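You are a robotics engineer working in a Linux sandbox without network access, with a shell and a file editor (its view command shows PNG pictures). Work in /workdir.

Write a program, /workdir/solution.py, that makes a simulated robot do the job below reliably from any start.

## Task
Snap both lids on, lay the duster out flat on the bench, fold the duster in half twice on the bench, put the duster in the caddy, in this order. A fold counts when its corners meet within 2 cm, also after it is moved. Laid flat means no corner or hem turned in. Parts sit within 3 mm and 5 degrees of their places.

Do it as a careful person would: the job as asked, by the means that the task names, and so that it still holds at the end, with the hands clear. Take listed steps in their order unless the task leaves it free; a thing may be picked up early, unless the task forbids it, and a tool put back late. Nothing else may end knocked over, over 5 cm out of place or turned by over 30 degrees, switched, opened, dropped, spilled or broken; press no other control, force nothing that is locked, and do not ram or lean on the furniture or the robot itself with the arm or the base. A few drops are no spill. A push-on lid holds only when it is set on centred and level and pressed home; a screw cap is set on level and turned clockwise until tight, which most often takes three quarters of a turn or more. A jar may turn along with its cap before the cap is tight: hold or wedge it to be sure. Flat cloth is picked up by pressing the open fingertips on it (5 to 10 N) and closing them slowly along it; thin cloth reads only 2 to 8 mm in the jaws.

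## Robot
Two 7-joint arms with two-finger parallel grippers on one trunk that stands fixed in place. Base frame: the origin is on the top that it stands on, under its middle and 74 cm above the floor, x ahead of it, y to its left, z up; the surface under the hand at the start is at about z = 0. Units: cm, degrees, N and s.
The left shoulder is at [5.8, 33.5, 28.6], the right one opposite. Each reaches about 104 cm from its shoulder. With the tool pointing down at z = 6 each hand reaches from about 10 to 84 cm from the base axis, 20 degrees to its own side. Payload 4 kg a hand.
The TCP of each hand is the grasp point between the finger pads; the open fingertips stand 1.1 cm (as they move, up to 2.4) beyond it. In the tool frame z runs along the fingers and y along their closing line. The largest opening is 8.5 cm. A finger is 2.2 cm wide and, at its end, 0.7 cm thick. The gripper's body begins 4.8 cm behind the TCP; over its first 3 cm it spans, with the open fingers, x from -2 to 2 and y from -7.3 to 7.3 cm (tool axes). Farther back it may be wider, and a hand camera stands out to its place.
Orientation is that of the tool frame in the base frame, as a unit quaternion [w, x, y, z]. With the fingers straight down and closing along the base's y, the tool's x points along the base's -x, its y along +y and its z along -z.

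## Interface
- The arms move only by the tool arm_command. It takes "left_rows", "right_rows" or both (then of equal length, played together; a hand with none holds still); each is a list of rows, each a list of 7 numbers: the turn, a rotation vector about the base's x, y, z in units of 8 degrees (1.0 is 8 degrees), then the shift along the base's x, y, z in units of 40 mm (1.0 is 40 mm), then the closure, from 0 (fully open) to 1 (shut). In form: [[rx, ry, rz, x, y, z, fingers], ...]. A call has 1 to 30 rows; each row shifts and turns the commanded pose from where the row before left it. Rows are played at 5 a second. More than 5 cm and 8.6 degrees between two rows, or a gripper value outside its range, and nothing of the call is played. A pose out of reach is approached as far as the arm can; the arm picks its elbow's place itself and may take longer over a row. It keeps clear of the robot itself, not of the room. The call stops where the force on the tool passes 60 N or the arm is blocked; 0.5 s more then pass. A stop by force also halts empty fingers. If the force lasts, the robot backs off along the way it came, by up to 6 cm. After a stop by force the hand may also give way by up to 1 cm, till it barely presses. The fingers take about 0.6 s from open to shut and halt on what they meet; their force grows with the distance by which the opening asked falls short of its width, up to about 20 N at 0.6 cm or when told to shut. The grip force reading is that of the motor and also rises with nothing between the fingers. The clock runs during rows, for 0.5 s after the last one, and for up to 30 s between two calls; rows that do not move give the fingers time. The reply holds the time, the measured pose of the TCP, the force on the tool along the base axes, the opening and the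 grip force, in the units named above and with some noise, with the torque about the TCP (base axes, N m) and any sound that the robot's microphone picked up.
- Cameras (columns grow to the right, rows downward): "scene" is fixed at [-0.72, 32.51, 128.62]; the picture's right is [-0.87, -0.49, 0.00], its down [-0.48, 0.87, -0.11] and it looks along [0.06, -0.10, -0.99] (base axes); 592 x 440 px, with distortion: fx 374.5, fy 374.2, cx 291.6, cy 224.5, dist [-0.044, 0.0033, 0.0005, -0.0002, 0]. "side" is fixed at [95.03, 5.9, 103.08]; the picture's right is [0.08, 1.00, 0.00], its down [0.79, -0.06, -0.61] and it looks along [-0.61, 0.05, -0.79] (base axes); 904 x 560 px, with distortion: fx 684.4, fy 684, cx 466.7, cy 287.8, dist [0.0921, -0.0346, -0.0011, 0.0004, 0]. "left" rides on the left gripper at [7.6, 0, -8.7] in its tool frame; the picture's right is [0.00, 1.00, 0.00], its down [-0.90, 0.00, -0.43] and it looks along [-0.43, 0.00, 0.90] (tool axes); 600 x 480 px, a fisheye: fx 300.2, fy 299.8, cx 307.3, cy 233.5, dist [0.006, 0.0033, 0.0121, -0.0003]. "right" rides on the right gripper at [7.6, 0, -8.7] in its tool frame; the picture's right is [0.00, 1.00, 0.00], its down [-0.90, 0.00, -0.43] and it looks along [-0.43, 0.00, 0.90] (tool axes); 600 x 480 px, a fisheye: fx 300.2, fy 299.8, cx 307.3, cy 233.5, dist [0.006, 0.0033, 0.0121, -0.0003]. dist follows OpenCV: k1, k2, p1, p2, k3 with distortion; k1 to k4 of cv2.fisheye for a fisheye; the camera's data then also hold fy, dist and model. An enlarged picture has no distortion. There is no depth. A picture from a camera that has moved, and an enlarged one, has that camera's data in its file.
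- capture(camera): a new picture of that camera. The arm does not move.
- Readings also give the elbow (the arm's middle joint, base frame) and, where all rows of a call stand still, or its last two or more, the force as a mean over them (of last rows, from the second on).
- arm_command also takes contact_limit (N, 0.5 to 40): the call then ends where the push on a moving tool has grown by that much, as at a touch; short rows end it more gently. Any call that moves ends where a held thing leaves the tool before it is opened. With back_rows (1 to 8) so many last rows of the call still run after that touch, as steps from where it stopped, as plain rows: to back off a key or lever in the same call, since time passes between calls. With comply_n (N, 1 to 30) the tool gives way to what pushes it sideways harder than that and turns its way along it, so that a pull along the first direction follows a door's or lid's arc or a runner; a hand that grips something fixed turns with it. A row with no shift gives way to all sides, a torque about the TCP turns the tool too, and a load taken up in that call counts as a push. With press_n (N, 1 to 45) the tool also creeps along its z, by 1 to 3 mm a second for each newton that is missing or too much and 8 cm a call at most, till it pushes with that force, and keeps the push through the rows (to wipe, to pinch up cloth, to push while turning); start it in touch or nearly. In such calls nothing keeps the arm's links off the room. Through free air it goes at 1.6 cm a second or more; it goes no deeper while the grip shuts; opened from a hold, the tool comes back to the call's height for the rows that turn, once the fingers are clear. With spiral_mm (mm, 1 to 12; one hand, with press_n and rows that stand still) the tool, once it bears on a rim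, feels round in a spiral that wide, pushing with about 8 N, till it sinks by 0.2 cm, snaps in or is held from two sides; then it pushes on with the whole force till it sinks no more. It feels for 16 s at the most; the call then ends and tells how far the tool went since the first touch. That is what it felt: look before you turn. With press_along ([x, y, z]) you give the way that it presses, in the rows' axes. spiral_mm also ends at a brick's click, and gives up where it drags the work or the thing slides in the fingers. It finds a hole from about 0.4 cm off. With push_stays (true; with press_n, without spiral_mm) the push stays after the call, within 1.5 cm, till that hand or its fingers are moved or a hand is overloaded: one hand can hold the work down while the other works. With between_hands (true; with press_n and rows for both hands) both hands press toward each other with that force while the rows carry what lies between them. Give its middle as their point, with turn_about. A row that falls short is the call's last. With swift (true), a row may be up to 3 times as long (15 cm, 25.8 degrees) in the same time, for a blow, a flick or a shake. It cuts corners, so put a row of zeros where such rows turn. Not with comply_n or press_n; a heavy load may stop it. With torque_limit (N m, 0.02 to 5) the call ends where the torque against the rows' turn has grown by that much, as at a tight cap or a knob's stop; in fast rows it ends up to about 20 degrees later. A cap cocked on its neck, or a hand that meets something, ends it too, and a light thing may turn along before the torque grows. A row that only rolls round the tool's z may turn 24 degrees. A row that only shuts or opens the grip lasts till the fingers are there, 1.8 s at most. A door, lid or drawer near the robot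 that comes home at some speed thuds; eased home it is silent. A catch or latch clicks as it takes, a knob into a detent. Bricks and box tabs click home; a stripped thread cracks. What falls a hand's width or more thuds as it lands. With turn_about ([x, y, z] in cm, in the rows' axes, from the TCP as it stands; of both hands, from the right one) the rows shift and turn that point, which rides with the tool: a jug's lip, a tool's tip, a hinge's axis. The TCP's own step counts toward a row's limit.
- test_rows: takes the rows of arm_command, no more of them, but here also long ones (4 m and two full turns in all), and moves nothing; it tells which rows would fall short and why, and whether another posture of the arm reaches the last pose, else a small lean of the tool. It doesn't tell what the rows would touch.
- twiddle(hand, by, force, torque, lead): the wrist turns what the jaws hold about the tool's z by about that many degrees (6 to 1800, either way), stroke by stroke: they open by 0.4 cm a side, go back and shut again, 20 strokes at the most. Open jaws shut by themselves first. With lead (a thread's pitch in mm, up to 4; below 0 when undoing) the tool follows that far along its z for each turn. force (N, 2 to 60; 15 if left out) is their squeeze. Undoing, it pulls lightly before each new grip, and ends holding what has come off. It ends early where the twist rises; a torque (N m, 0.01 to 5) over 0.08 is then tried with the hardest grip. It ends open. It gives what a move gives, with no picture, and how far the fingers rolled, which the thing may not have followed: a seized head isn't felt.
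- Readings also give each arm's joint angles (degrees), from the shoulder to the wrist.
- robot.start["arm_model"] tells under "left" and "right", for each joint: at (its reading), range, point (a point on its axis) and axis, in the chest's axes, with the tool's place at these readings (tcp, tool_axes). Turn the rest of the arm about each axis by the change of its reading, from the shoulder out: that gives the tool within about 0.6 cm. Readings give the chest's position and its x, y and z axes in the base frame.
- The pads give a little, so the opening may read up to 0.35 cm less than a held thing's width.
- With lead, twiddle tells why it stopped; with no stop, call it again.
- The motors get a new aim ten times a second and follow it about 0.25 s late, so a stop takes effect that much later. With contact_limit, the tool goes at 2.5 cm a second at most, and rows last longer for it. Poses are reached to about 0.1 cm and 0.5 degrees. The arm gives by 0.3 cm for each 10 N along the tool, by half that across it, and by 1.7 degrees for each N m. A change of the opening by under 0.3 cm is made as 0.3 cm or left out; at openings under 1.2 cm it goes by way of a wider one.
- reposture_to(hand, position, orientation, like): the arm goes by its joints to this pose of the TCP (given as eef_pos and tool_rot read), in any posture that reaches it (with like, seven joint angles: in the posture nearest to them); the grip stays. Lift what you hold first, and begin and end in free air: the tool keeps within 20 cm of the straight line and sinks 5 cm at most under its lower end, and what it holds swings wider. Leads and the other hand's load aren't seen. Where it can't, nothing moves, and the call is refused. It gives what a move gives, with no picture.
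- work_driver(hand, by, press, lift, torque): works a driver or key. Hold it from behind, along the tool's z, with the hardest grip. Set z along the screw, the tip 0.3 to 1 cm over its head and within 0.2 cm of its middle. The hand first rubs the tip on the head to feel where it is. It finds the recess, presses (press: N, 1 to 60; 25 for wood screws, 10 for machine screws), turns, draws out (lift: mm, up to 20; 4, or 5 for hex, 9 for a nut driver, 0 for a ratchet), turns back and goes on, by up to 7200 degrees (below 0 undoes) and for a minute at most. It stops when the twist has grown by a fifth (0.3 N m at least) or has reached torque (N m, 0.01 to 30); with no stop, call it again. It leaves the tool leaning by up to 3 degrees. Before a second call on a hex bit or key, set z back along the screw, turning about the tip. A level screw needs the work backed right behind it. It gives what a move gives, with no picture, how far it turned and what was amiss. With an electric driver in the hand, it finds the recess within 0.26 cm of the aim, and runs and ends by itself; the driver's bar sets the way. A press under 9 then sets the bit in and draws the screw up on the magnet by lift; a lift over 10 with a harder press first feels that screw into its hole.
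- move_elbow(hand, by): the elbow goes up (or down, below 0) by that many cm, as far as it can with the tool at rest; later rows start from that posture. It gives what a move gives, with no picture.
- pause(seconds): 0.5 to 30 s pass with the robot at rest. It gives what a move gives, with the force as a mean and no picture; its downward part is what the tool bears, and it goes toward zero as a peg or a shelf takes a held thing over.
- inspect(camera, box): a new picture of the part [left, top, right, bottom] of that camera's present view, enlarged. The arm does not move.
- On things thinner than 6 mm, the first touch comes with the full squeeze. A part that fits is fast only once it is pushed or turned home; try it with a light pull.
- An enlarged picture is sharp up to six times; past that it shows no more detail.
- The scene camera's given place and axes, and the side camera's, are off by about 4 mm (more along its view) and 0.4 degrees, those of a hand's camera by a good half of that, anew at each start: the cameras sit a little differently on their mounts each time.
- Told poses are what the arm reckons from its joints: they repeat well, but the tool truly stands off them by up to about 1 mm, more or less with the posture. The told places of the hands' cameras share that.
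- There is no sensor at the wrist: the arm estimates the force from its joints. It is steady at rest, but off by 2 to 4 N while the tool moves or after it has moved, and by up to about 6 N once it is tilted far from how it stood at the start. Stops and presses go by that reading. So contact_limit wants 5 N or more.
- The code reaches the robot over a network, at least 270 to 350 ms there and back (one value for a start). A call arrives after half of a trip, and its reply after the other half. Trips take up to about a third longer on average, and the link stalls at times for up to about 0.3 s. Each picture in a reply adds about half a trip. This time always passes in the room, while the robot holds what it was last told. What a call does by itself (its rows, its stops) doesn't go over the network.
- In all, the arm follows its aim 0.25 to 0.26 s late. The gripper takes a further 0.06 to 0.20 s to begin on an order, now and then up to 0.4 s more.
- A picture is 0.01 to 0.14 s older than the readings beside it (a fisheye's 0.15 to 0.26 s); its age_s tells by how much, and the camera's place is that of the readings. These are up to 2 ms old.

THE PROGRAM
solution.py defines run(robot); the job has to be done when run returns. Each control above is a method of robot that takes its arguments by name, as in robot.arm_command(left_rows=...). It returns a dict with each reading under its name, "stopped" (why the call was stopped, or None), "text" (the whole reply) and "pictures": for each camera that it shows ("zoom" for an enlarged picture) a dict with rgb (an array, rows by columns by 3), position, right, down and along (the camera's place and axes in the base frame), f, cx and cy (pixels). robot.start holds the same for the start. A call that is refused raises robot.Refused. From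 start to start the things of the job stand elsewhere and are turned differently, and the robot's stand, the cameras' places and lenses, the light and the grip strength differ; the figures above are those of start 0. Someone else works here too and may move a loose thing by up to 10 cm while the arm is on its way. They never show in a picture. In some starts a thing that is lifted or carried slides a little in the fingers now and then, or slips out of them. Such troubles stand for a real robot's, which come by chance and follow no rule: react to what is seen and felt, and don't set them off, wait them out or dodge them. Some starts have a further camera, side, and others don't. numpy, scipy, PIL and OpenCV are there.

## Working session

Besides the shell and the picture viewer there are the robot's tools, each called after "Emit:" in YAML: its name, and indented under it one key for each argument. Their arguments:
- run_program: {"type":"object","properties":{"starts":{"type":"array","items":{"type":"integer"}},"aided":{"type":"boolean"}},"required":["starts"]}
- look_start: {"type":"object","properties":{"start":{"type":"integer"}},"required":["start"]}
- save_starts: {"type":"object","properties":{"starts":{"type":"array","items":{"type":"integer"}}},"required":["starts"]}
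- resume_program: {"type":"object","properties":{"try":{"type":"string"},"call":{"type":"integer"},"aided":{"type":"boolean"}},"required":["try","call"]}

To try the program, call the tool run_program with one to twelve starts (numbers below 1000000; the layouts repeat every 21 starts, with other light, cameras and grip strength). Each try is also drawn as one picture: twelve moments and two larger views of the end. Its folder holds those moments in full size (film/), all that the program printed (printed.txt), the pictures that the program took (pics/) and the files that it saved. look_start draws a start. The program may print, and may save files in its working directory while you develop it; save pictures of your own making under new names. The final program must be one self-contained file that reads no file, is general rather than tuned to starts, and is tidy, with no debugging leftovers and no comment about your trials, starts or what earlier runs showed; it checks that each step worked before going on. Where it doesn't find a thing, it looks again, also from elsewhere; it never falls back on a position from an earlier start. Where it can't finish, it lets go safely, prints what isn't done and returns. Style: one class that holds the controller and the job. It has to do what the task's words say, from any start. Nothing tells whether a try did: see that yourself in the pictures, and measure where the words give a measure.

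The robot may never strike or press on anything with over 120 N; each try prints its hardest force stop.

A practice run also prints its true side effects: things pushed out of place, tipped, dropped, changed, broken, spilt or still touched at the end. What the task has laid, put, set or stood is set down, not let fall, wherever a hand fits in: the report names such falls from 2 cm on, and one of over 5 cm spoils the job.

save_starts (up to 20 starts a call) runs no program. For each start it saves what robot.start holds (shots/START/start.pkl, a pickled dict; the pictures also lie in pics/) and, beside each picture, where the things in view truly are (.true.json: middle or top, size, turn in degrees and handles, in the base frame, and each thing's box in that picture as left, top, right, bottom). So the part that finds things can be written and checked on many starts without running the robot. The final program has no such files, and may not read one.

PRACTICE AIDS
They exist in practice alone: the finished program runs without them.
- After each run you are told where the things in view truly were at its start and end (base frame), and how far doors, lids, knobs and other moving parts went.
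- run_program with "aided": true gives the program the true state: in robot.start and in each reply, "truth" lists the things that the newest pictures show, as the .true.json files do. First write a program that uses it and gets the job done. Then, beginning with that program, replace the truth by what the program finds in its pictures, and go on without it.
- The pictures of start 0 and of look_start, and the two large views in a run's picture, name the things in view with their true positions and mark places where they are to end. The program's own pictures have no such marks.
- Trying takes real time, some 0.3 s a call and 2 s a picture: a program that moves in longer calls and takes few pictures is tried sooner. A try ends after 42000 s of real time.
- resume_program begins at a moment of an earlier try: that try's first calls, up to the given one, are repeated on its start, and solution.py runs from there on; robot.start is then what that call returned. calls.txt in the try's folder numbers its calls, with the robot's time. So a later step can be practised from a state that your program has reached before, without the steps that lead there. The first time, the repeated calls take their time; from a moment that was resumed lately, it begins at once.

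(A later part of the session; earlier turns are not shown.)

Emit:
run_program:
  starts: [0,2,9,1,3,8,11,13,14,15,16,18]
  aided: true

```text
start 0: the program ran to its end; ended at 160 s after 52 calls; force stops 0; side effects: none; picture: runs/067_start0/film.png
truly, at the start (base frame, cm): pot lid middle [20.3, -20.7, 3.0], turned 28.0 degrees; pot lid middle [39.1, -10.8, 3.0], turned 28.0 degrees; duster middle [29.8, 3.9, 2.4], its own corners [[34.2, 11.5, 0.1], [39.7, 2.2, 0.1], [26.8, 6.6, 5.6], [25.2, 14.1, 0.1]], 20% lying open; bench top [16.5, 35.0, 0.0], turned -90.0 degrees; caddy top [36.5, -28.7, 0.6], turned -152.0 degrees; yellow plug middle [35.8, 75.5, 2.1], turned 90.0 degrees; yellow lead middle [45.3, 79.3, 1.7]; caddy middle [34.8, -25.5, 2.3], turned 28.0 degrees; yellow plug middle [35.8, 83.0, 2.1], turned 90.0 degrees; red plug middle [35.8, 87.5, 2.1], turned 90.0 degrees; red lead middle [45.3, 91.2, 1.7]; red plug middle [35.8, 95.0, 2.1], turned 90.0 degrees
truly, at the end (base frame, cm): pot lid middle [26.0, -18.4, 4.7], turned 12.0 degrees; pot lid middle [32.4, -15.1, 4.7], turned 30.0 degrees; duster middle [29.8, 3.9, 2.4], its own corners [[34.2, 11.5, 0.1], [39.7, 2.2, 0.1], [26.8, 6.6, 5.6], [25.2, 14.1, 0.1]], 20% lying open; bench top [16.5, 35.0, 0.0], turned -90.0 degrees; caddy top [35.9, -29.7, 0.6], turned -153.0 degrees; caddy middle [34.3, -26.5, 2.3], turned 27.0 degrees

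start 2: the program ran to its end; ended at 116 s after 44 calls; force stops 0; side effects: none; picture: runs/067_start2/film.png
truly, at the start (base frame, cm): pot lid middle [38.7, -5.7, 3.0], turned -86.0 degrees; pot lid middle [40.3, -26.9, 3.0], turned -86.0 degrees; duster middle [32.7, 6.8, 2.1], its own corners [[39.1, 8.1, 0.1], [41.6, 0.7, 0.1], [32.8, 8.2, 6.3], [33.0, 16.3, 0.1]], 23% lying open; bench top [16.5, 35.0, 0.0], turned -90.0 degrees; caddy top [24.9, -17.4, 0.6], turned 94.0 degrees; caddy middle [28.5, -17.1, 2.3], turned -86.0 degrees; yellow plug middle [35.8, 75.5, 2.1], turned 90.0 degrees; yellow lead middle [45.3, 79.3, 1.7]; yellow plug middle [35.8, 83.0, 2.1], turned 90.0 degrees; red plug middle [35.8, 87.5, 2.1], turned 90.0 degrees
truly, at the end (base frame, cm): pot lid middle [39.4, -13.2, 4.7], turned -86.0 degrees; pot lid middle [39.9, -20.4, 4.7], turned -88.0 degrees; duster middle [32.7, 6.8, 2.1], its own corners [[39.1, 8.1, 0.1], [41.6, 0.7, 0.1], [32.8, 8.2, 6.3], [33.0, 16.3, 0.1]], 23% lying open; bench top [16.5, 35.0, 0.0], turned -90.0 degrees; caddy top [25.1, -17.9, 0.6], turned 94.0 degrees; caddy middle [28.7, -17.6, 2.3], turned -86.0 degrees

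start 9: the program ran to its end; ended at 123 s after 48 calls; force stops 0; side effects: none; picture: runs/067_start9/film.png
truly, at the start (base frame, cm): pot lid middle [22.3, -14.6, 3.0], turned 16.0 degrees; pot lid middle [42.7, -8.7, 3.0], turned 16.0 degrees; duster middle [28.5, 5.2, 1.9], its own corners [[34.4, 6.4, 0.1], [36.9, -1.2, 0.5], [24.2, 9.9, 1.2], [26.1, 16.3, 0.2]], 21% lying open; bench top [16.5, 35.0, 0.0], turned -90.0 degrees; caddy top [36.6, -25.7, 0.6], turned -164.0 degrees; yellow plug middle [35.8, 75.5, 2.1], turned 90.0 degrees; yellow lead middle [45.3, 79.3, 1.7]; yellow plug middle [35.8, 83.0, 2.1], turned 90.0 degrees; red plug middle [35.8, 87.5, 2.1], turned 90.0 degrees; red lead middle [45.3, 91.2, 1.7]; caddy middle [35.6, -22.2, 2.3], turned 16.0 degrees; red plug middle [35.8, 95.0, 2.1], turned 90.0 degrees; listening rig middle [35.5, 94.5, 7.7], turned 90.0 degrees
truly, at the end (base frame, cm): pot lid middle [29.0, -12.5, 4.7], turned 21.0 degrees; pot lid middle [35.9, -10.4, 4.7], turned 20.0 degrees; duster middle [28.5, 5.2, 1.9], its own corners [[34.4, 6.4, 0.1], [36.9, -1.2, 0.5], [24.2, 9.9, 1.2], [26.1, 16.3, 0.2]], 21% lying open; bench top [16.5, 35.0, 0.0], turned -90.0 degrees; caddy top [36.6, -25.5, 0.6], turned -164.0 degrees; caddy middle [35.6, -22.0, 2.3], turned 16.0 degrees

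start 1: the program ran to its end; ended at 137 s after 49 calls; force stops 0; side effects: none; picture: runs/067_start1/film.png
truly, at the start (base frame, cm): pot lid middle [28.3, -36.0, 3.0], turned 89.0 degrees; pot lid middle [28.7, -14.8, 3.0], turned 89.0 degrees; duster middle [27.6, 0.0, 2.3], its own corners [[32.9, 3.4, 0.1], [37.6, -3.1, 1.7], [24.3, 1.0, 6.0], [23.2, 9.8, 0.4]], 19% lying open; bench top [16.5, 25.0, 0.0], turned -90.0 degrees; caddy top [43.1, -25.7, 0.6], turned -91.0 degrees; yellow plug middle [35.8, 65.5, 2.1], turned 90.0 degrees; yellow lead middle [45.3, 69.3, 1.7]; caddy middle [39.5, -25.6, 2.3], turned 89.0 degrees; yellow plug middle [35.8, 73.0, 2.1], turned 90.0 degrees; red plug middle [35.8, 77.5, 2.1], turned 90.0 degrees
truly, at the end (base frame, cm): pot lid middle [28.7, -21.6, 4.7], turned 94.0 degrees; pot lid middle [28.5, -28.8, 4.7], turned -164.0 degrees; duster middle [27.6, 0.0, 2.3], its own corners [[32.9, 3.4, 0.1], [37.6, -3.1, 1.7], [24.3, 1.0, 6.0], [23.2, 9.8, 0.4]], 19% lying open; bench top [16.5, 25.0, 0.0], turned -90.0 degrees; caddy top [43.2, -25.5, 0.6], turned -91.0 degrees; caddy middle [39.6, -25.4, 2.3], turned 89.0 degrees

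start 3: the program ran to its end; ended at 127 s after 45 calls; force stops 0; side effects: none; picture: runs/067_start3/film.png
truly, at the start (base frame, cm): pot lid middle [19.8, -43.4, 3.0], turned 97.0 degrees; pot lid middle [17.2, -22.3, 3.0], turned 97.0 degrees; duster middle [31.4, -6.4, 2.2], its own corners [[35.5, 0.4, 0.1], [40.6, -8.9, 0.1], [28.4, -4.2, 5.1], [23.4, 2.6, 0.1]], 20% lying open; bench top [16.5, 25.0, 0.0], turned -90.0 degrees; caddy top [33.0, -31.1, 0.6], turned -83.0 degrees; caddy middle [29.4, -31.5, 2.3], turned 97.0 degrees; yellow plug middle [35.8, 65.5, 2.1], turned 90.0 degrees
truly, at the end (base frame, cm): pot lid middle [18.9, -36.4, 4.7], turned 90.0 degrees; pot lid middle [18.0, -29.3, 4.7], turned 50.0 degrees; duster middle [31.4, -6.4, 2.2], its own corners [[35.5, 0.4, 0.1], [40.6, -8.9, 0.1], [28.4, -4.2, 5.1], [23.4, 2.6, 0.1]], 20% lying open; bench top [16.5, 25.0, 0.0], turned -90.0 degrees; caddy top [33.0, -31.1, 0.6], turned -83.0 degrees; caddy middle [29.4, -31.5, 2.3], turned 97.0 degrees

start 8: the program ran to its end; ended at 130 s after 51 calls; force stops 0; side effects: none; picture: runs/067_start8/film.png
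truly, at the start (base frame, cm): pot lid middle [17.8, -27.5, 3.0], turned 48.0 degrees; pot lid middle [32.0, -11.7, 3.0], turned 48.0 degrees; duster middle [30.4, 10.8, 1.8], its own corners [[37.6, 19.2, 0.1], [40.7, 9.0, 0.2], [25.1, 11.3, 0.1], [24.3, 20.0, 0.1]], 26% lying open; bench top [16.5, 35.0, 0.0], turned -90.0 degrees; caddy top [35.8, -29.3, 0.6], turned -132.0 degrees; yellow plug middle [35.8, 75.5, 2.1], turned 90.0 degrees; yellow lead middle [45.3, 79.3, 1.7]; yellow plug middle [35.8, 83.0, 2.1], turned 90.0 degrees; red plug middle [35.8, 87.5, 2.1], turned 90.0 degrees; caddy middle [33.1, -26.9, 2.3], turned 48.0 degrees; red lead middle [45.3, 91.2, 1.7]; red plug middle [35.8, 95.0, 2.1], turned 90.0 degrees; listening rig middle [35.5, 94.5, 7.7], turned 90.0 degrees
truly, at the end (base frame, cm): pot lid middle [22.6, -22.1, 4.7], turned 46.0 degrees; pot lid middle [27.4, -16.8, 4.7], turned 85.0 degrees; duster middle [30.4, 10.8, 1.8], its own corners [[37.6, 19.2, 0.1], [40.7, 9.0, 0.2], [25.1, 11.3, 0.1], [24.3, 20.0, 0.1]], 26% lying open; bench top [16.5, 35.0, 0.0], turned -90.0 degrees; caddy top [35.8, -29.2, 0.6], turned -132.0 degrees; caddy middle [33.2, -26.8, 2.3], turned 48.0 degrees

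start 11: the program ran to its end; ended at 133 s after 52 calls; force stops 0; side effects: none; picture: runs/067_start11/film.png
truly, at the start (base frame, cm): pot lid middle [39.8, -36.8, 3.0], turned 171.0 degrees; pot lid middle [18.8, -33.6, 3.0], turned 171.0 degrees; duster middle [24.1, 7.5, 2.1], its own corners [[30.2, 10.9, 0.1], [34.1, 3.1, 0.1], [24.0, 9.7, 5.5], [22.3, 14.6, 0.1]], 20% lying open; bench top [16.5, 35.0, 0.0], turned -90.0 degrees; caddy top [31.4, -20.7, 0.6], turned -9.0 degrees; yellow plug middle [35.8, 75.5, 2.1], turned 90.0 degrees; yellow lead middle [45.3, 79.3, 1.7]; yellow plug middle [35.8, 83.0, 2.1], turned 90.0 degrees
truly, at the end (base frame, cm): pot lid middle [32.9, -35.7, 4.7], turned 82.0 degrees; pot lid middle [25.7, -34.7, 4.7], turned 169.0 degrees; duster middle [24.1, 7.5, 2.1], its own corners [[30.2, 10.9, 0.1], [34.1, 3.1, 0.1], [24.0, 9.7, 5.5], [22.3, 14.6, 0.1]], 20% lying open; bench top [16.5, 35.0, 0.0], turned -90.0 degrees; caddy top [31.4, -20.7, 0.6], turned -8.0 degrees; caddy middle [30.9, -24.3, 2.3], turned 172.0 degrees

start 13: the program ran to its end; ended at 134 s after 47 calls; force stops 0; side effects: none; picture: runs/067_start13/film.png
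truly, at the start (base frame, cm): pot lid middle [38.2, -43.3, 3.0], turned 165.0 degrees; pot lid middle [17.8, -37.7, 3.0], turned 165.0 degrees; duster middle [23.6, -5.3, 2.1], its own corners [[27.3, 0.0, 0.1], [33.7, -6.8, 0.1], [17.6, -1.9, 1.5], [13.8, -1.8, 0.1]], 19% lying open; bench top [16.5, 25.0, 0.0], turned -90.0 degrees; caddy top [31.8, -26.4, 0.6], turned -15.0 degrees; caddy middle [30.9, -29.9, 2.3], turned 165.0 degrees; yellow plug middle [35.8, 65.5, 2.1], turned 90.0 degrees
truly, at the end (base frame, cm): pot lid middle [24.5, -39.6, 4.7], turned 33.0 degrees; pot lid middle [17.8, -37.7, 3.0], turned 165.0 degrees; duster middle [23.6, -5.3, 2.1], its own corners [[27.3, 0.0, 0.1], [33.7, -6.8, 0.1], [17.6, -1.9, 1.5], [13.8, -1.8, 0.1]], 19% lying open; bench top [16.5, 25.0, 0.0], turned -90.0 degrees; caddy top [31.8, -26.5, 0.6], turned -15.0 degrees; caddy middle [30.9, -29.9, 2.3], turned 165.0 degrees
a lid is not on its tin

start 14: the program ran to its end; ended at 143 s after 48 calls; force stops 0; side effects: none; picture: runs/067_start14/film.png
truly, at the start (base frame, cm): pot lid middle [47.8, -39.7, 3.0], turned -152.0 degrees; pot lid middle [29.0, -49.6, 3.0], turned -152.0 degrees; duster middle [23.5, -3.5, 2.4], its own corners [[29.7, -3.1, 0.1], [31.5, -10.8, 0.9], [20.5, 0.4, 5.5], [27.0, 5.7, 0.1]], 19% lying open; bench top [16.5, 25.0, 0.0], turned -90.0 degrees; caddy top [31.6, -31.7, 0.6], turned 28.0 degrees; caddy middle [33.3, -34.9, 2.3], turned -152.0 degrees
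truly, at the end (base frame, cm): pot lid middle [41.7, -43.0, 4.7], turned -150.0 degrees; pot lid middle [35.4, -46.4, 4.7], turned 179.0 degrees; duster middle [23.5, -3.5, 2.4], its own corners [[29.7, -3.1, 0.1], [31.5, -10.8, 0.9], [20.5, 0.4, 5.5], [27.0, 5.7, 0.1]], 19% lying open; bench top [16.5, 25.0, 0.0], turned -90.0 degrees; caddy top [31.7, -31.8, 0.6], turned 28.0 degrees; caddy middle [33.4, -35.0, 2.3], turned -152.0 degrees

start 15: the program ran to its end; ended at 157 s after 50 calls; force stops 0; side effects: none; picture: runs/067_start15/film.png
truly, at the start (base frame, cm): pot lid middle [18.9, -43.4, 3.0], turned 78.0 degrees; pot lid middle [23.2, -22.6, 3.0], turned 78.0 degrees; duster middle [23.3, -2.2, 1.8], its own corners [[29.4, 1.8, 0.1], [35.1, -3.5, 1.4], [16.6, -3.6, 0.1], [20.7, 4.6, 0.7]], 26% lying open; bench top [16.5, 25.0, 0.0], turned -90.0 degrees; caddy top [35.3, -35.9, 0.6], turned -102.0 degrees; yellow plug middle [35.8, 65.5, 2.1], turned 90.0 degrees; yellow lead middle [45.3, 69.3, 1.7]; yellow plug middle [35.8, 73.0, 2.1], turned 90.0 degrees
truly, at the end (base frame, cm): pot lid middle [20.3, -36.6, 4.7], turned 94.0 degrees; pot lid middle [21.7, -29.5, 4.7], turned 30.0 degrees; duster middle [23.3, -2.2, 1.8], its own corners [[29.4, 1.8, 0.1], [35.1, -3.5, 1.4], [16.6, -3.6, 0.1], [20.7, 4.6, 0.7]], 26% lying open; bench top [16.5, 25.0, 0.0], turned -90.0 degrees; caddy top [35.3, -36.0, 0.6], turned -102.0 degrees; caddy middle [31.8, -35.2, 2.3], turned 78.0 degrees

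start 16: the program ran to its end; ended at 117 s after 45 calls; force stops 0; side effects: none; picture: runs/067_start16/film.png
truly, at the start (base frame, cm): pot lid middle [28.1, -27.6, 3.0], turned 122.0 degrees; pot lid middle [16.7, -9.7, 3.0], turned 122.0 degrees; duster middle [32.0, 10.1, 2.1], its own corners [[38.5, 11.9, 0.1], [41.6, 5.8, 0.4], [22.8, 13.4, 0.1], [28.1, 20.5, 0.1]], 21% lying open; bench top [16.5, 35.0, 0.0], turned -90.0 degrees; caddy top [34.7, -10.8, 0.7], turned -58.0 degrees; caddy middle [31.7, -12.7, 2.4], turned 122.0 degrees
truly, at the end (base frame, cm): pot lid middle [24.4, -21.6, 4.7], turned 118.0 degrees; pot lid middle [20.5, -15.6, 4.7], turned 28.0 degrees; duster middle [32.0, 10.1, 2.1], its own corners [[38.5, 11.9, 0.1], [41.7, 5.8, 0.5], [22.8, 13.4, 0.1], [28.1, 20.5, 0.1]], 21% lying open; bench top [16.5, 35.0, 0.0], turned -90.0 degrees; caddy top [34.7, -10.8, 0.6], turned -58.0 degrees; caddy middle [31.7, -12.7, 2.3], turned 122.0 degrees

start 18: the program ran to its end; ended at 157 s after 59 calls; force stops 0; side effects: none; picture: runs/067_start18/film.png
truly, at the start (base frame, cm): pot lid middle [17.8, -24.4, 3.0], turned 1.0 degrees; pot lid middle [39.0, -24.0, 3.0], turned 1.0 degrees; duster middle [33.7, 0.2, 2.0], its own corners [[38.1, 6.0, 0.1], [44.3, -0.3, 0.2], [26.0, 0.9, 0.2], [25.2, 6.3, 0.1]], 21% lying open; bench top [16.5, 30.0, 0.0], turned -90.0 degrees; caddy top [28.7, -38.8, 0.6], turned -179.0 degrees; yellow plug middle [35.8, 70.5, 2.1], turned 90.0 degrees; yellow lead middle [45.3, 74.3, 1.7]; caddy middle [28.6, -35.2, 2.3], turned 1.0 degrees
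truly, at the end (base frame, cm): pot lid middle [24.8, -24.3, 4.7], turned 1.0 degrees; pot lid middle [32.0, -24.1, 4.7], turned -15.0 degrees; duster middle [33.7, 0.2, 2.0], its own corners [[38.1, 6.0, 0.1], [44.3, -0.3, 0.2], [26.0, 0.9, 0.2], [25.2, 6.3, 0.1]], 21% lying open; bench top [16.5, 30.0, 0.0], turned -90.0 degrees; caddy top [28.7, -38.8, 0.6], turned -179.0 degrees; caddy middle [28.6, -35.2, 2.3], turned 1.0 degrees
```

```bash
cd /workdir; cat > ll.py <<'EOF'
import sys,glob,re,ast
for d in sorted(sum((glob.glob(f'runs/{n}_start*') for n in sys.argv[1:]),[]),key=lambda d:int(d.split('start')[1])):
    s=d.split('start')[1]+':'
    for l in open(d+'/log.txt'):
        if l.startswith('EDGE'): s+=' '+re.sub(r'\s+',' ',l.strip())[5:]
        if l.startswith('TEST'): s+=' T'
        if l.startswith('CADDY None'): s+=' C?'
        if l.startswith('LID'):
            tag=l.split()[1]; k=ast.literal_eval(l[l.index('{'):l.index('}')+1])
            if tag=='found': s+=f"\n   [{len(k['lids'])}]"
            elif tag=='over': s+=f" t{k['tilt']:.0f}"+(' NOFIT' if k['off'] is None else '')
            elif tag=='beside': s+=' '+('nolid' if k['lid'] is None else 'norim' if k['rim'] is None else f"dz{k['lid'][2]-k['rim'][2]:+.2f}")
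            elif tag=='down': s+=f" short{k['short']:.2f}"
            elif tag=='spiral': s+=f" spiral{k['short']}"
            elif tag=='touch': s+=f" proud{k['proud']:.2f}"
            elif tag=='pressed': s+=f" {k['push']:.0f}"+'*'*int(k['snap'])
    print(s)
EOF
python3 ll.py 067
```

```text
0: seen [ 56.52 -45.88] felt 56.54 [ 2.4 -1.2 -1.4] wall 0.8
   [2] t12 norim dz-0.11 short0.19 proud0.15 25*
   [3] t0 dz+0.15 short0.59 spiral[-0.09, -0.42, 0.59] proud0.15 25*
   [3]
1: seen [ 56.82 -57.42] felt 56.5 [ 1.7 -4.6 -1.7] wall -0.7
   [1] t4 dz-0.14 short0.01 proud0.14 25*
   [2] t-8 dz-0.71 short0.02 proud0.15 25*
   [2]
2: seen [ 56.68 -45.88] felt 56.54 [ 0.7 1.6 -0.1] wall 0.8
   [2] t0 dz-0.14 short0.47 spiral[-0.12, -0.7, -0.18] proud0.11 25*
   [2] t0 dz-0.66 short0.25 proud0.13 25*
   [2]
3: seen [ 56.38 -56.38] felt 56.48 [ 0.2 -0.6 0.5] wall 0.3
   [2] t24 dz-0.18 short-0.01 proud0.15 25*
   [2] t28 dz+0.05 short0.07 proud0.15 25*
   [2]
8: seen [ 56.52 -47.23] felt 56.49 [-0.4 -0.2 0.2] wall -2.0
   [1] t4
   [2] t0 dz-0.09 short-0.02 proud0.15 25*
   [2] t-24 dz-0.90 short-0.26 proud0.13 25*
   [2]
9: seen [ 56.52 -46.32] felt 56.51 [ 2.3 0.3 -0.3] wall 0.4
   [2] t-4 dz-0.10 short-0.01 proud0.15 25*
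   [3] t0 dz-0.55 short0.02 proud0.13 25 45*
   [3]
11: seen [ 56.38 -46.78] felt 56.54 [1.5 1.2 1.5] wall -0.1
   [1] t20 NOFIT
   [2] t-24 dz+0.01 short0.09 proud0.15 25*
   [2] t0 dz-0.53 short-0.04 proud0.14 25*
   [2]
13: seen [ 56.22 -56.23] felt 56.49 [2.8 0.4 0.7] wall 0.5
   [1] t24
   [1] t12 dz-0.09 short-0.05 proud0.16 25*
   [1]
   [1]
   [1]
   [1]
   [1]
   [1]
14: seen [ 55.92 -55.32] felt 56.4 [ 1.6 -0.3 -0.4] wall 1.4
   [3] t0 dz-0.13 short-0.01 proud0.16 25*
   [2] t-8 dz-0.73 short-0.01 proud0.14 25*
   [2]
15: seen [ 56.52 -56.68] felt 56.51 [ 0.1 -0.9 0. ] wall 0.0
   [3] t20 dz-0.09 short-0.05 proud0.16 25*
   [2] t20 dz-0.09 short-0.02 proud0.13 25*
   [2]
16: seen [ 56.22 -46.62] felt 56.46 [ 1.2 -0.6 0.5] wall 0.1
   [2] t8 dz-0.71 short-0.13 proud0.14 25*
   [2] t4 dz-0.34 short0.03 proud0.14 25*
   [2]
18: seen [ 56.38 -51.73] felt 56.46 [ 2.7 -1.8 0.5] wall -0.0
   [1] t24
   [2] t0 dz-0.09 short0.01 proud0.13 25*
   [2] t-20
   [2] t-20 dz-0.30 short0.25 proud0.45 25*
   [2]
```

```bash
cd /workdir; ls; cat mk.sh; wc -l src/*; cat src/head.py src/caddy.py
```

```text
__pycache__
an1.py
base.py
e1.py
e2.py
e3.py
f4.sh
f6.sh
fake.py
fe.py
fl.sh
ld.py
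lg.sh
ll.py
mk.sh
mont.py
o4.py
o5.py
o5t.py
o6.py
o7.py
o8.py
o9.py
off1.py
off2.py
off3.py
pics
runs
shots
sm.sh
solution.py
src
src_old1
start0
summ.py
t.py
t2.py
v
vw.py
#!/bin/bash
cd /workdir/src; cat head.py shape.py caddy.py motion.py dev.py "$@" > ../solution.py; python3 -m py_compile ../solution.py; date
    127 src/caddy.py
    186 src/cloth.py
     93 src/dev.py
    355 src/edge.py
    140 src/head.py
    193 src/lids.py
    204 src/motion.py
      0 src/old
    191 src/shape.py
     23 src/y1.py
     50 src/y2.py
     48 src/y3.py
     46 src/y4.py
     38 src/y5.py
     37 src/y6.py
     38 src/y7.py
     16 src/y8.py
   1785 total
"""Two-armed job: snap both tin lids on, spread the duster, fold it twice and put it in the caddy.

Units are cm, degrees and N; places are in the robot's base frame.
"""
import itertools
import re

import cv2
import numpy as np
from scipy import ndimage, optimize
from scipy.spatial.transform import Rotation

HANDS = ('left', 'right')
SIGN = {'left': 1, 'right': -1}
TOOL_DOWN = Rotation.from_matrix(np.diag([-1.0, 1.0, -1.0]))
UPPER_ARM, FOREARM, HAND_LENGTH = 42.1, 31.4, 30.95
SHOULDER_AHEAD, SHOULDER_ASIDE = 6.0, 33.0
WRIST_GAP, CAMERA_GAP = 18.3, 17.6
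FULL_OPENING = 8.53
# Balls that enclose a hand: toward its camera, along the closing line, behind the TCP, radius.
HAND_BALLS = np.array([[7.6, 0, 9.5, 2.3], [-4.7, 0, 10, 2.6], [0, 5.3, 6, 2.0], [0, -5.3, 6, 2.0],
                       [5.5, 2.5, 18, 3.0], [5.5, -2.5, 18, 3.0], [0, 0, HAND_LENGTH, 7.5]])


def unit(vector):
    return np.asarray(vector, float) / max(np.linalg.norm(vector), 1e-9)


def heading(degrees):
    return np.array([np.cos(np.radians(degrees)), np.sin(np.radians(degrees))])


def bearing(vector):
    return np.degrees(np.arctan2(vector[1], vector[0]))


def wrap(degrees, period=360.0):
    return (degrees + period / 2) % period - period / 2


def left_of(vector):
    return np.array([-vector[1], vector[0]])


def distance(a, b):
    return float(np.linalg.norm(np.subtract(a, b)))


def tip_depth(opening):
    """How far the fingertips stand beyond the TCP at this opening."""
    return np.sqrt(5.715 ** 2 - (opening / 2 - 0.6) ** 2) - 3.305


def tool_rotation(yaw, lean):
    """Fingers down, turned by yaw; lean (degrees, a level vector) tips the wrist that way."""
    tip = Rotation.from_rotvec([-lean[1], lean[0], 0.0], degrees=True)
    return tip * Rotation.from_euler('z', yaw, degrees=True) * TOOL_DOWN


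def up_of(lean):
    """A hand's axis, from the fingertips toward the wrist, at a lean or at each of many."""
    lean = np.radians(lean)
    tilt = np.linalg.norm(lean, axis=-1, keepdims=True)
    return np.concatenate([lean * np.sinc(tilt / np.pi), np.cos(tilt)], -1)


def wrist_of(aim):
    return aim[..., :3] + HAND_LENGTH * up_of(aim[..., 4:6])


def tilt_of(aim):
    return aim[4:6] @ heading(aim[3])


def middle_of(points):
    return np.mean(list(points), axis=0)


def tip_aims(xy, height, yaw, opening, tilts, pitches):
    """Aims that hold the fingertips at a place, tilted about their closing line and pitched along it."""
    lean = np.outer(tilts, heading(yaw)) + np.outer(pitches, heading(yaw + 90))
    up, depth = up_of(lean), tip_depth(opening)
    heel = 1.1 * np.abs(np.sin(np.radians(tilts))) + (0.75 + opening / 2) * np.abs(np.sin(np.radians(pitches)))
    return np.column_stack([xy + up[:, :2] * (depth - 0.5), height + depth * up[:, 2] + heel,
                            np.full(len(lean), yaw), lean, np.full(len(lean), opening)])


def hand_balls(aims):
    """The middles of the balls that enclose a hand, at each of these aims."""
    up = up_of(aims[:, 4:6])
    closing = np.cross(up, np.column_stack([*heading(aims[:, 3]), np.zeros(len(aims))]))
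    closing /= np.linalg.norm(closing, axis=1, keepdims=True)
    return aims[:, None, :3] + HAND_BALLS[:, :3] @ np.stack([np.cross(up, closing), closing, up], 1)


def row_between(aim, goal):
    turn = tool_rotation(goal[3], goal[4:6]) * tool_rotation(aim[3], aim[4:6]).inv()
    row = [*(turn.as_rotvec(degrees=True) / 8), *((goal[:3] - aim[:3]) / 4), np.clip(1 - goal[6] / FULL_OPENING, 0, 1)]
    return [float(value) for value in row]


def project(picture, points):
    """Pixels at which points of the base frame show in a picture."""
    offset = np.asarray(points, float) - picture['position']
    x, y, z = offset @ picture['right'], offset @ picture['down'], offset @ picture['along']
    k = picture.get('dist')
    if picture.get('model') == 'fisheye':
        radius = np.hypot(x, y) + 1e-12
        angle = np.arctan2(radius, z)
        scale = angle * np.polyval([k[3], k[2], k[1], k[0], 1.0], angle ** 2) / radius
        u, v = x * scale, y * scale
    else:
        u, v = x / np.maximum(z, 1e-3), y / np.maximum(z, 1e-3)
        if k is not None:
            r2 = np.minimum(u * u + v * v, 2.0)
            scale = np.polyval([k[4], k[1], k[0], 1.0], r2)
            u, v = (u * scale + 2 * k[2] * u * v + k[3] * (r2 + 2 * u * u),
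                    v * scale + k[2] * (r2 + 2 * v * v) + 2 * k[3] * u * v)
    return np.stack([picture['cx'] + picture['f'] * u, picture['cy'] + picture.get('fy', picture['f']) * v], -1)


def sample(picture, points):
    """Colours of a picture at a grid of points, and which of the points it shows."""
    pixels = project(picture, points).astype(np.float32)
    rows, columns = picture['rgb'].shape[:2]
    shown = (pixels[..., 0] > 1) & (pixels[..., 0] < columns - 2) & (pixels[..., 1] > 1) & (pixels[..., 1] < rows - 2)
    colours = cv2.remap(picture['rgb'].astype(np.float32), pixels[..., 0], pixels[..., 1], cv2.INTER_LINEAR)
    return colours, shown


def yellowness(colours):
    logs = np.log(colours + 4.0)
    return 2 * logs[..., 1] - logs[..., 0] - logs[..., 2]


def top_view(picture, low, high, height, step):
    """The picture redrawn from above on the level plane at this height; rows run along x."""
    x, y = np.meshgrid(np.arange(low[0], high[0], step), np.arange(low[1], high[1], step), indexing='ij')
    return sample(picture, np.stack([x, y, np.full_like(x, height)], -1))


CADDY_SIZE = np.array([27.0, 30.0])
TRAY_SIZE, TRAY_MIDDLE, TRAY_FLOOR = np.array([25.8, 21.6]), np.array([0.0, -3.6]), 0.6
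CADDY_TOP, LIDS_TOP, SHELF_FROM, SHELF_TOP = 2.6, 5.4, 7.5, 2.2
TINS = np.array([[-3.6, 11.0], [3.6, 11.0]])
RIM_RADIUS, RIM_TOP = 1.79, 4.6
LID_RADIUS, LID_HEIGHT, LID_SEAT, LID_ASIDE = 2.25, 1.5, 4.0, 5.3


def in_caddy(caddy, xy):
    """A point in the frame of a caddy [x, y, yaw]: along its shelf, and toward the shelf."""
    return (np.asarray(xy) - caddy[:2]) @ np.array([heading(caddy[2]), heading(caddy[2] + 90)]).T


def from_caddy(caddy, local):
    return caddy[:2] + np.asarray(local) @ np.array([heading(caddy[2]), heading(caddy[2] + 90)])


def caddy_corners(caddy):
    return from_caddy(caddy, CADDY_SIZE / 2 * np.array([[1, 1], [-1, 1], [-1, -1], [1, -1]]))


def tints(picture, height):
    """Top views of how much brighter, redder and greyer than the bench things are; nan where they are out of view."""
    colours, shown = top_view(picture, WORK_LOW, WORK_HIGH, height, CELL)
    red, green, blue = np.moveaxis(np.log(cv2.GaussianBlur(colours, (0, 0), 0.7) + 4.0), -1, 0)
    wood = shown & (red - blue > 0.25) & (red - green < 0.35) & (red > 4.0)
    return [np.where(shown, tint - np.median(tint[wood if wood.any() else shown]), np.nan) for tint in (red, red - green, blue - red)]


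def bench_bounds(picture):
    """The x of the bench's front edge and the y of the wall on its right, where its wood gives way to grey; or None."""
    grey = np.maximum(tints(picture, 0.0)[2], 0.0)

    def first_step(rows):
        beyond = ndimage.uniform_filter1d(np.nan_to_num(rows), 10, axis=0, origin=-5)
        rises = np.where(np.isnan(rows[20:] + rows[:-20]), np.nan, beyond[10:-10] - beyond[:-20])
        rises = [np.percentile(row[~np.isnan(row)], 35) if (~np.isnan(row)).sum() > 100 else 0.0 for row in rises]
        return (np.argmax(rises) + 9.5) * CELL if max(rises) > 0.06 else None

    ahead = first_step(grey)
    if ahead is None:
        return None
    aside = first_step(grey[:int(ahead / CELL)].T[::-1])
    return WORK_LOW[0] + ahead, WORK_LOW[1] + (grey.shape[1] - 1) * CELL - aside if aside else -np.inf


def find_caddy(picture):
    """The middle of the reddish patch in a picture, or None; and the caddy [x, y, yaw] if that is all of it, or None."""
    red = tints(picture, 0.6 * CADDY_TOP)[1]
    labels, count = ndimage.label(ndimage.binary_opening(red > 0.15, iterations=2))
    sizes = np.bincount(labels.ravel(), minlength=2)[1:] * CELL ** 2
    if sizes.max() < 60:
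        return None, None
    points = np.argwhere(np.isin(labels, 1 + np.flatnonzero(sizes > 0.15 * sizes.max()))) * CELL + WORK_LOW
    middle, size, yaw = cv2.minAreaRect(points.astype(np.float32))
    if np.abs(np.sort(size) - CADDY_SIZE - 0.3).max() > 1.6:
        return np.array(middle), None
    caddies = [np.array([*middle, wrap(yaw + turn)]) for turn in (0, 90, 180, 270)]
    return np.array(middle), max(caddies, key=lambda caddy: sum(rim_near(picture, tin)[1] for tin in from_caddy(caddy, TINS)))


def caddy_gone(picture, caddy):
    """Whether a picture shows bare bench where the caddy stood."""
    bright, red, grey = tints(picture, 0.6 * CADDY_TOP)
    bare = np.argwhere((bright > -0.5) & (red < 0.1) & (np.abs(grey) < 0.2)) * CELL + WORK_LOW
    return (np.abs(in_caddy(caddy, bare)) < CADDY_SIZE / 2 - 1.0).all(1).sum() * CELL ** 2 > 35


def rim_near(picture, guess, reach=1.5):
    """The place near a guess where a tin's rim, or a lid on it, shows greyest; and how grey."""
    shifts = np.stack(np.meshgrid(*[np.arange(-reach, reach + 0.01, 0.1)] * 2), -1).reshape(-1, 2)
    xy = guess + shifts[:, None] + RIM_RADIUS * heading(np.arange(0, 360, 15.0)).T
    colours, shown = sample(picture, np.dstack([xy, np.full(xy.shape[:2], RIM_TOP)]))
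    grey = np.where(shown, (colours[..., 2] + 4) / (colours[..., 0] + 4), 0.0).mean(1)
    return guess + shifts[np.argmax(grey)], grey.max()


def fit_round(picture, guess, lid, reach=0.5):
    """Where a lid's foot, or else the middle of a tin's rim, lies near a guess (x, y, z); or None.

    Its known size tells how far it is from the camera.
    """
    outward, place = heading(np.arange(0, 360, 4.0)).T, np.array(guess, float)
    camera, radius = picture['position'], LID_RADIUS if lid else RIM_RADIUS
    for band in (reach, 0.5, 0.25, 0.2):
        offsets = np.arange(-band - 0.1, band + 0.1, 0.02)
        spread = ((place[:2] + radius * outward - camera[:2]) * outward).sum(1)
        heights = place[2] + lid * LID_HEIGHT * (spread > 0)
        xy = place[:2] + (radius + offsets)[None, :, None] * outward[:, None]
        colours, shown = sample(picture, np.dstack([xy, np.broadcast_to(heights[:, None], xy.shape[:2])]))
        signal = 2 * colours[..., 0] - colours[..., 2] if lid else colours[..., 2]
        response = ndimage.gaussian_filter1d(signal, 3.0, axis=1, order=1 if lid else 2, mode='nearest')[:, 5:-5] * (1 if lid else -1)
        strength, found = response.max(1) * shown.all(1), offsets[5:-5][response.argmax(1)]
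        good = strength > max(0.35 * np.percentile(strength, 80), 2.5 if lid else 0.15)
        slopes = np.column_stack([outward, spread / (camera[2] - heights)])[good]
        if good.sum() < 25:
            return None
        fit = optimize.least_squares(lambda shift: np.r_[slopes @ shift - found[good], 0.15 * (shift[2] + place[2] - guess[2])],
                                     np.zeros(3), loss='cauchy', f_scale=band / 6)
        place += fit.x
    return place if (np.abs(fit.fun[:-1]) < 0.06).sum() > 25 else None


def foot_height(caddy, xy):
    """The height at which a lid rests at this place."""
    local = in_caddy(caddy, xy)
    if (np.abs(local) > CADDY_SIZE / 2).any():
        return 0.0
    if np.linalg.norm(TINS - local, axis=1).min() < LID_RADIUS:
        return LID_SEAT
    return SHELF_TOP if local[1] > SHELF_FROM else TRAY_FLOOR


def find_lids(picture, caddy):
    """The feet (x, y, z) of the lids that a picture shows."""
    level, camera = SHELF_TOP + LID_HEIGHT / 2, picture['position']
    bright, _, grey = tints(picture, level)
    labels, count = ndimage.label(ndimage.binary_opening((bright < -0.4) & (grey > 0.2), iterations=5))
    lids = []
    for label in range(1, count + 1):
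        points = np.argwhere(labels == label) * CELL + WORK_LOW
        if 10 < len(points) * CELL ** 2 < 32 and max(cv2.minAreaRect(points.astype(np.float32))[1]) < 7.5:
            foot = foot_height(caddy, points.mean(axis=0))
            xy = camera[:2] + (points.mean(axis=0) - camera[:2]) * (camera[2] - foot - LID_HEIGHT / 2) / (camera[2] - level)
            lids.append(np.array([*xy, foot]))
    return lidswc: src/old: Is a directory
```

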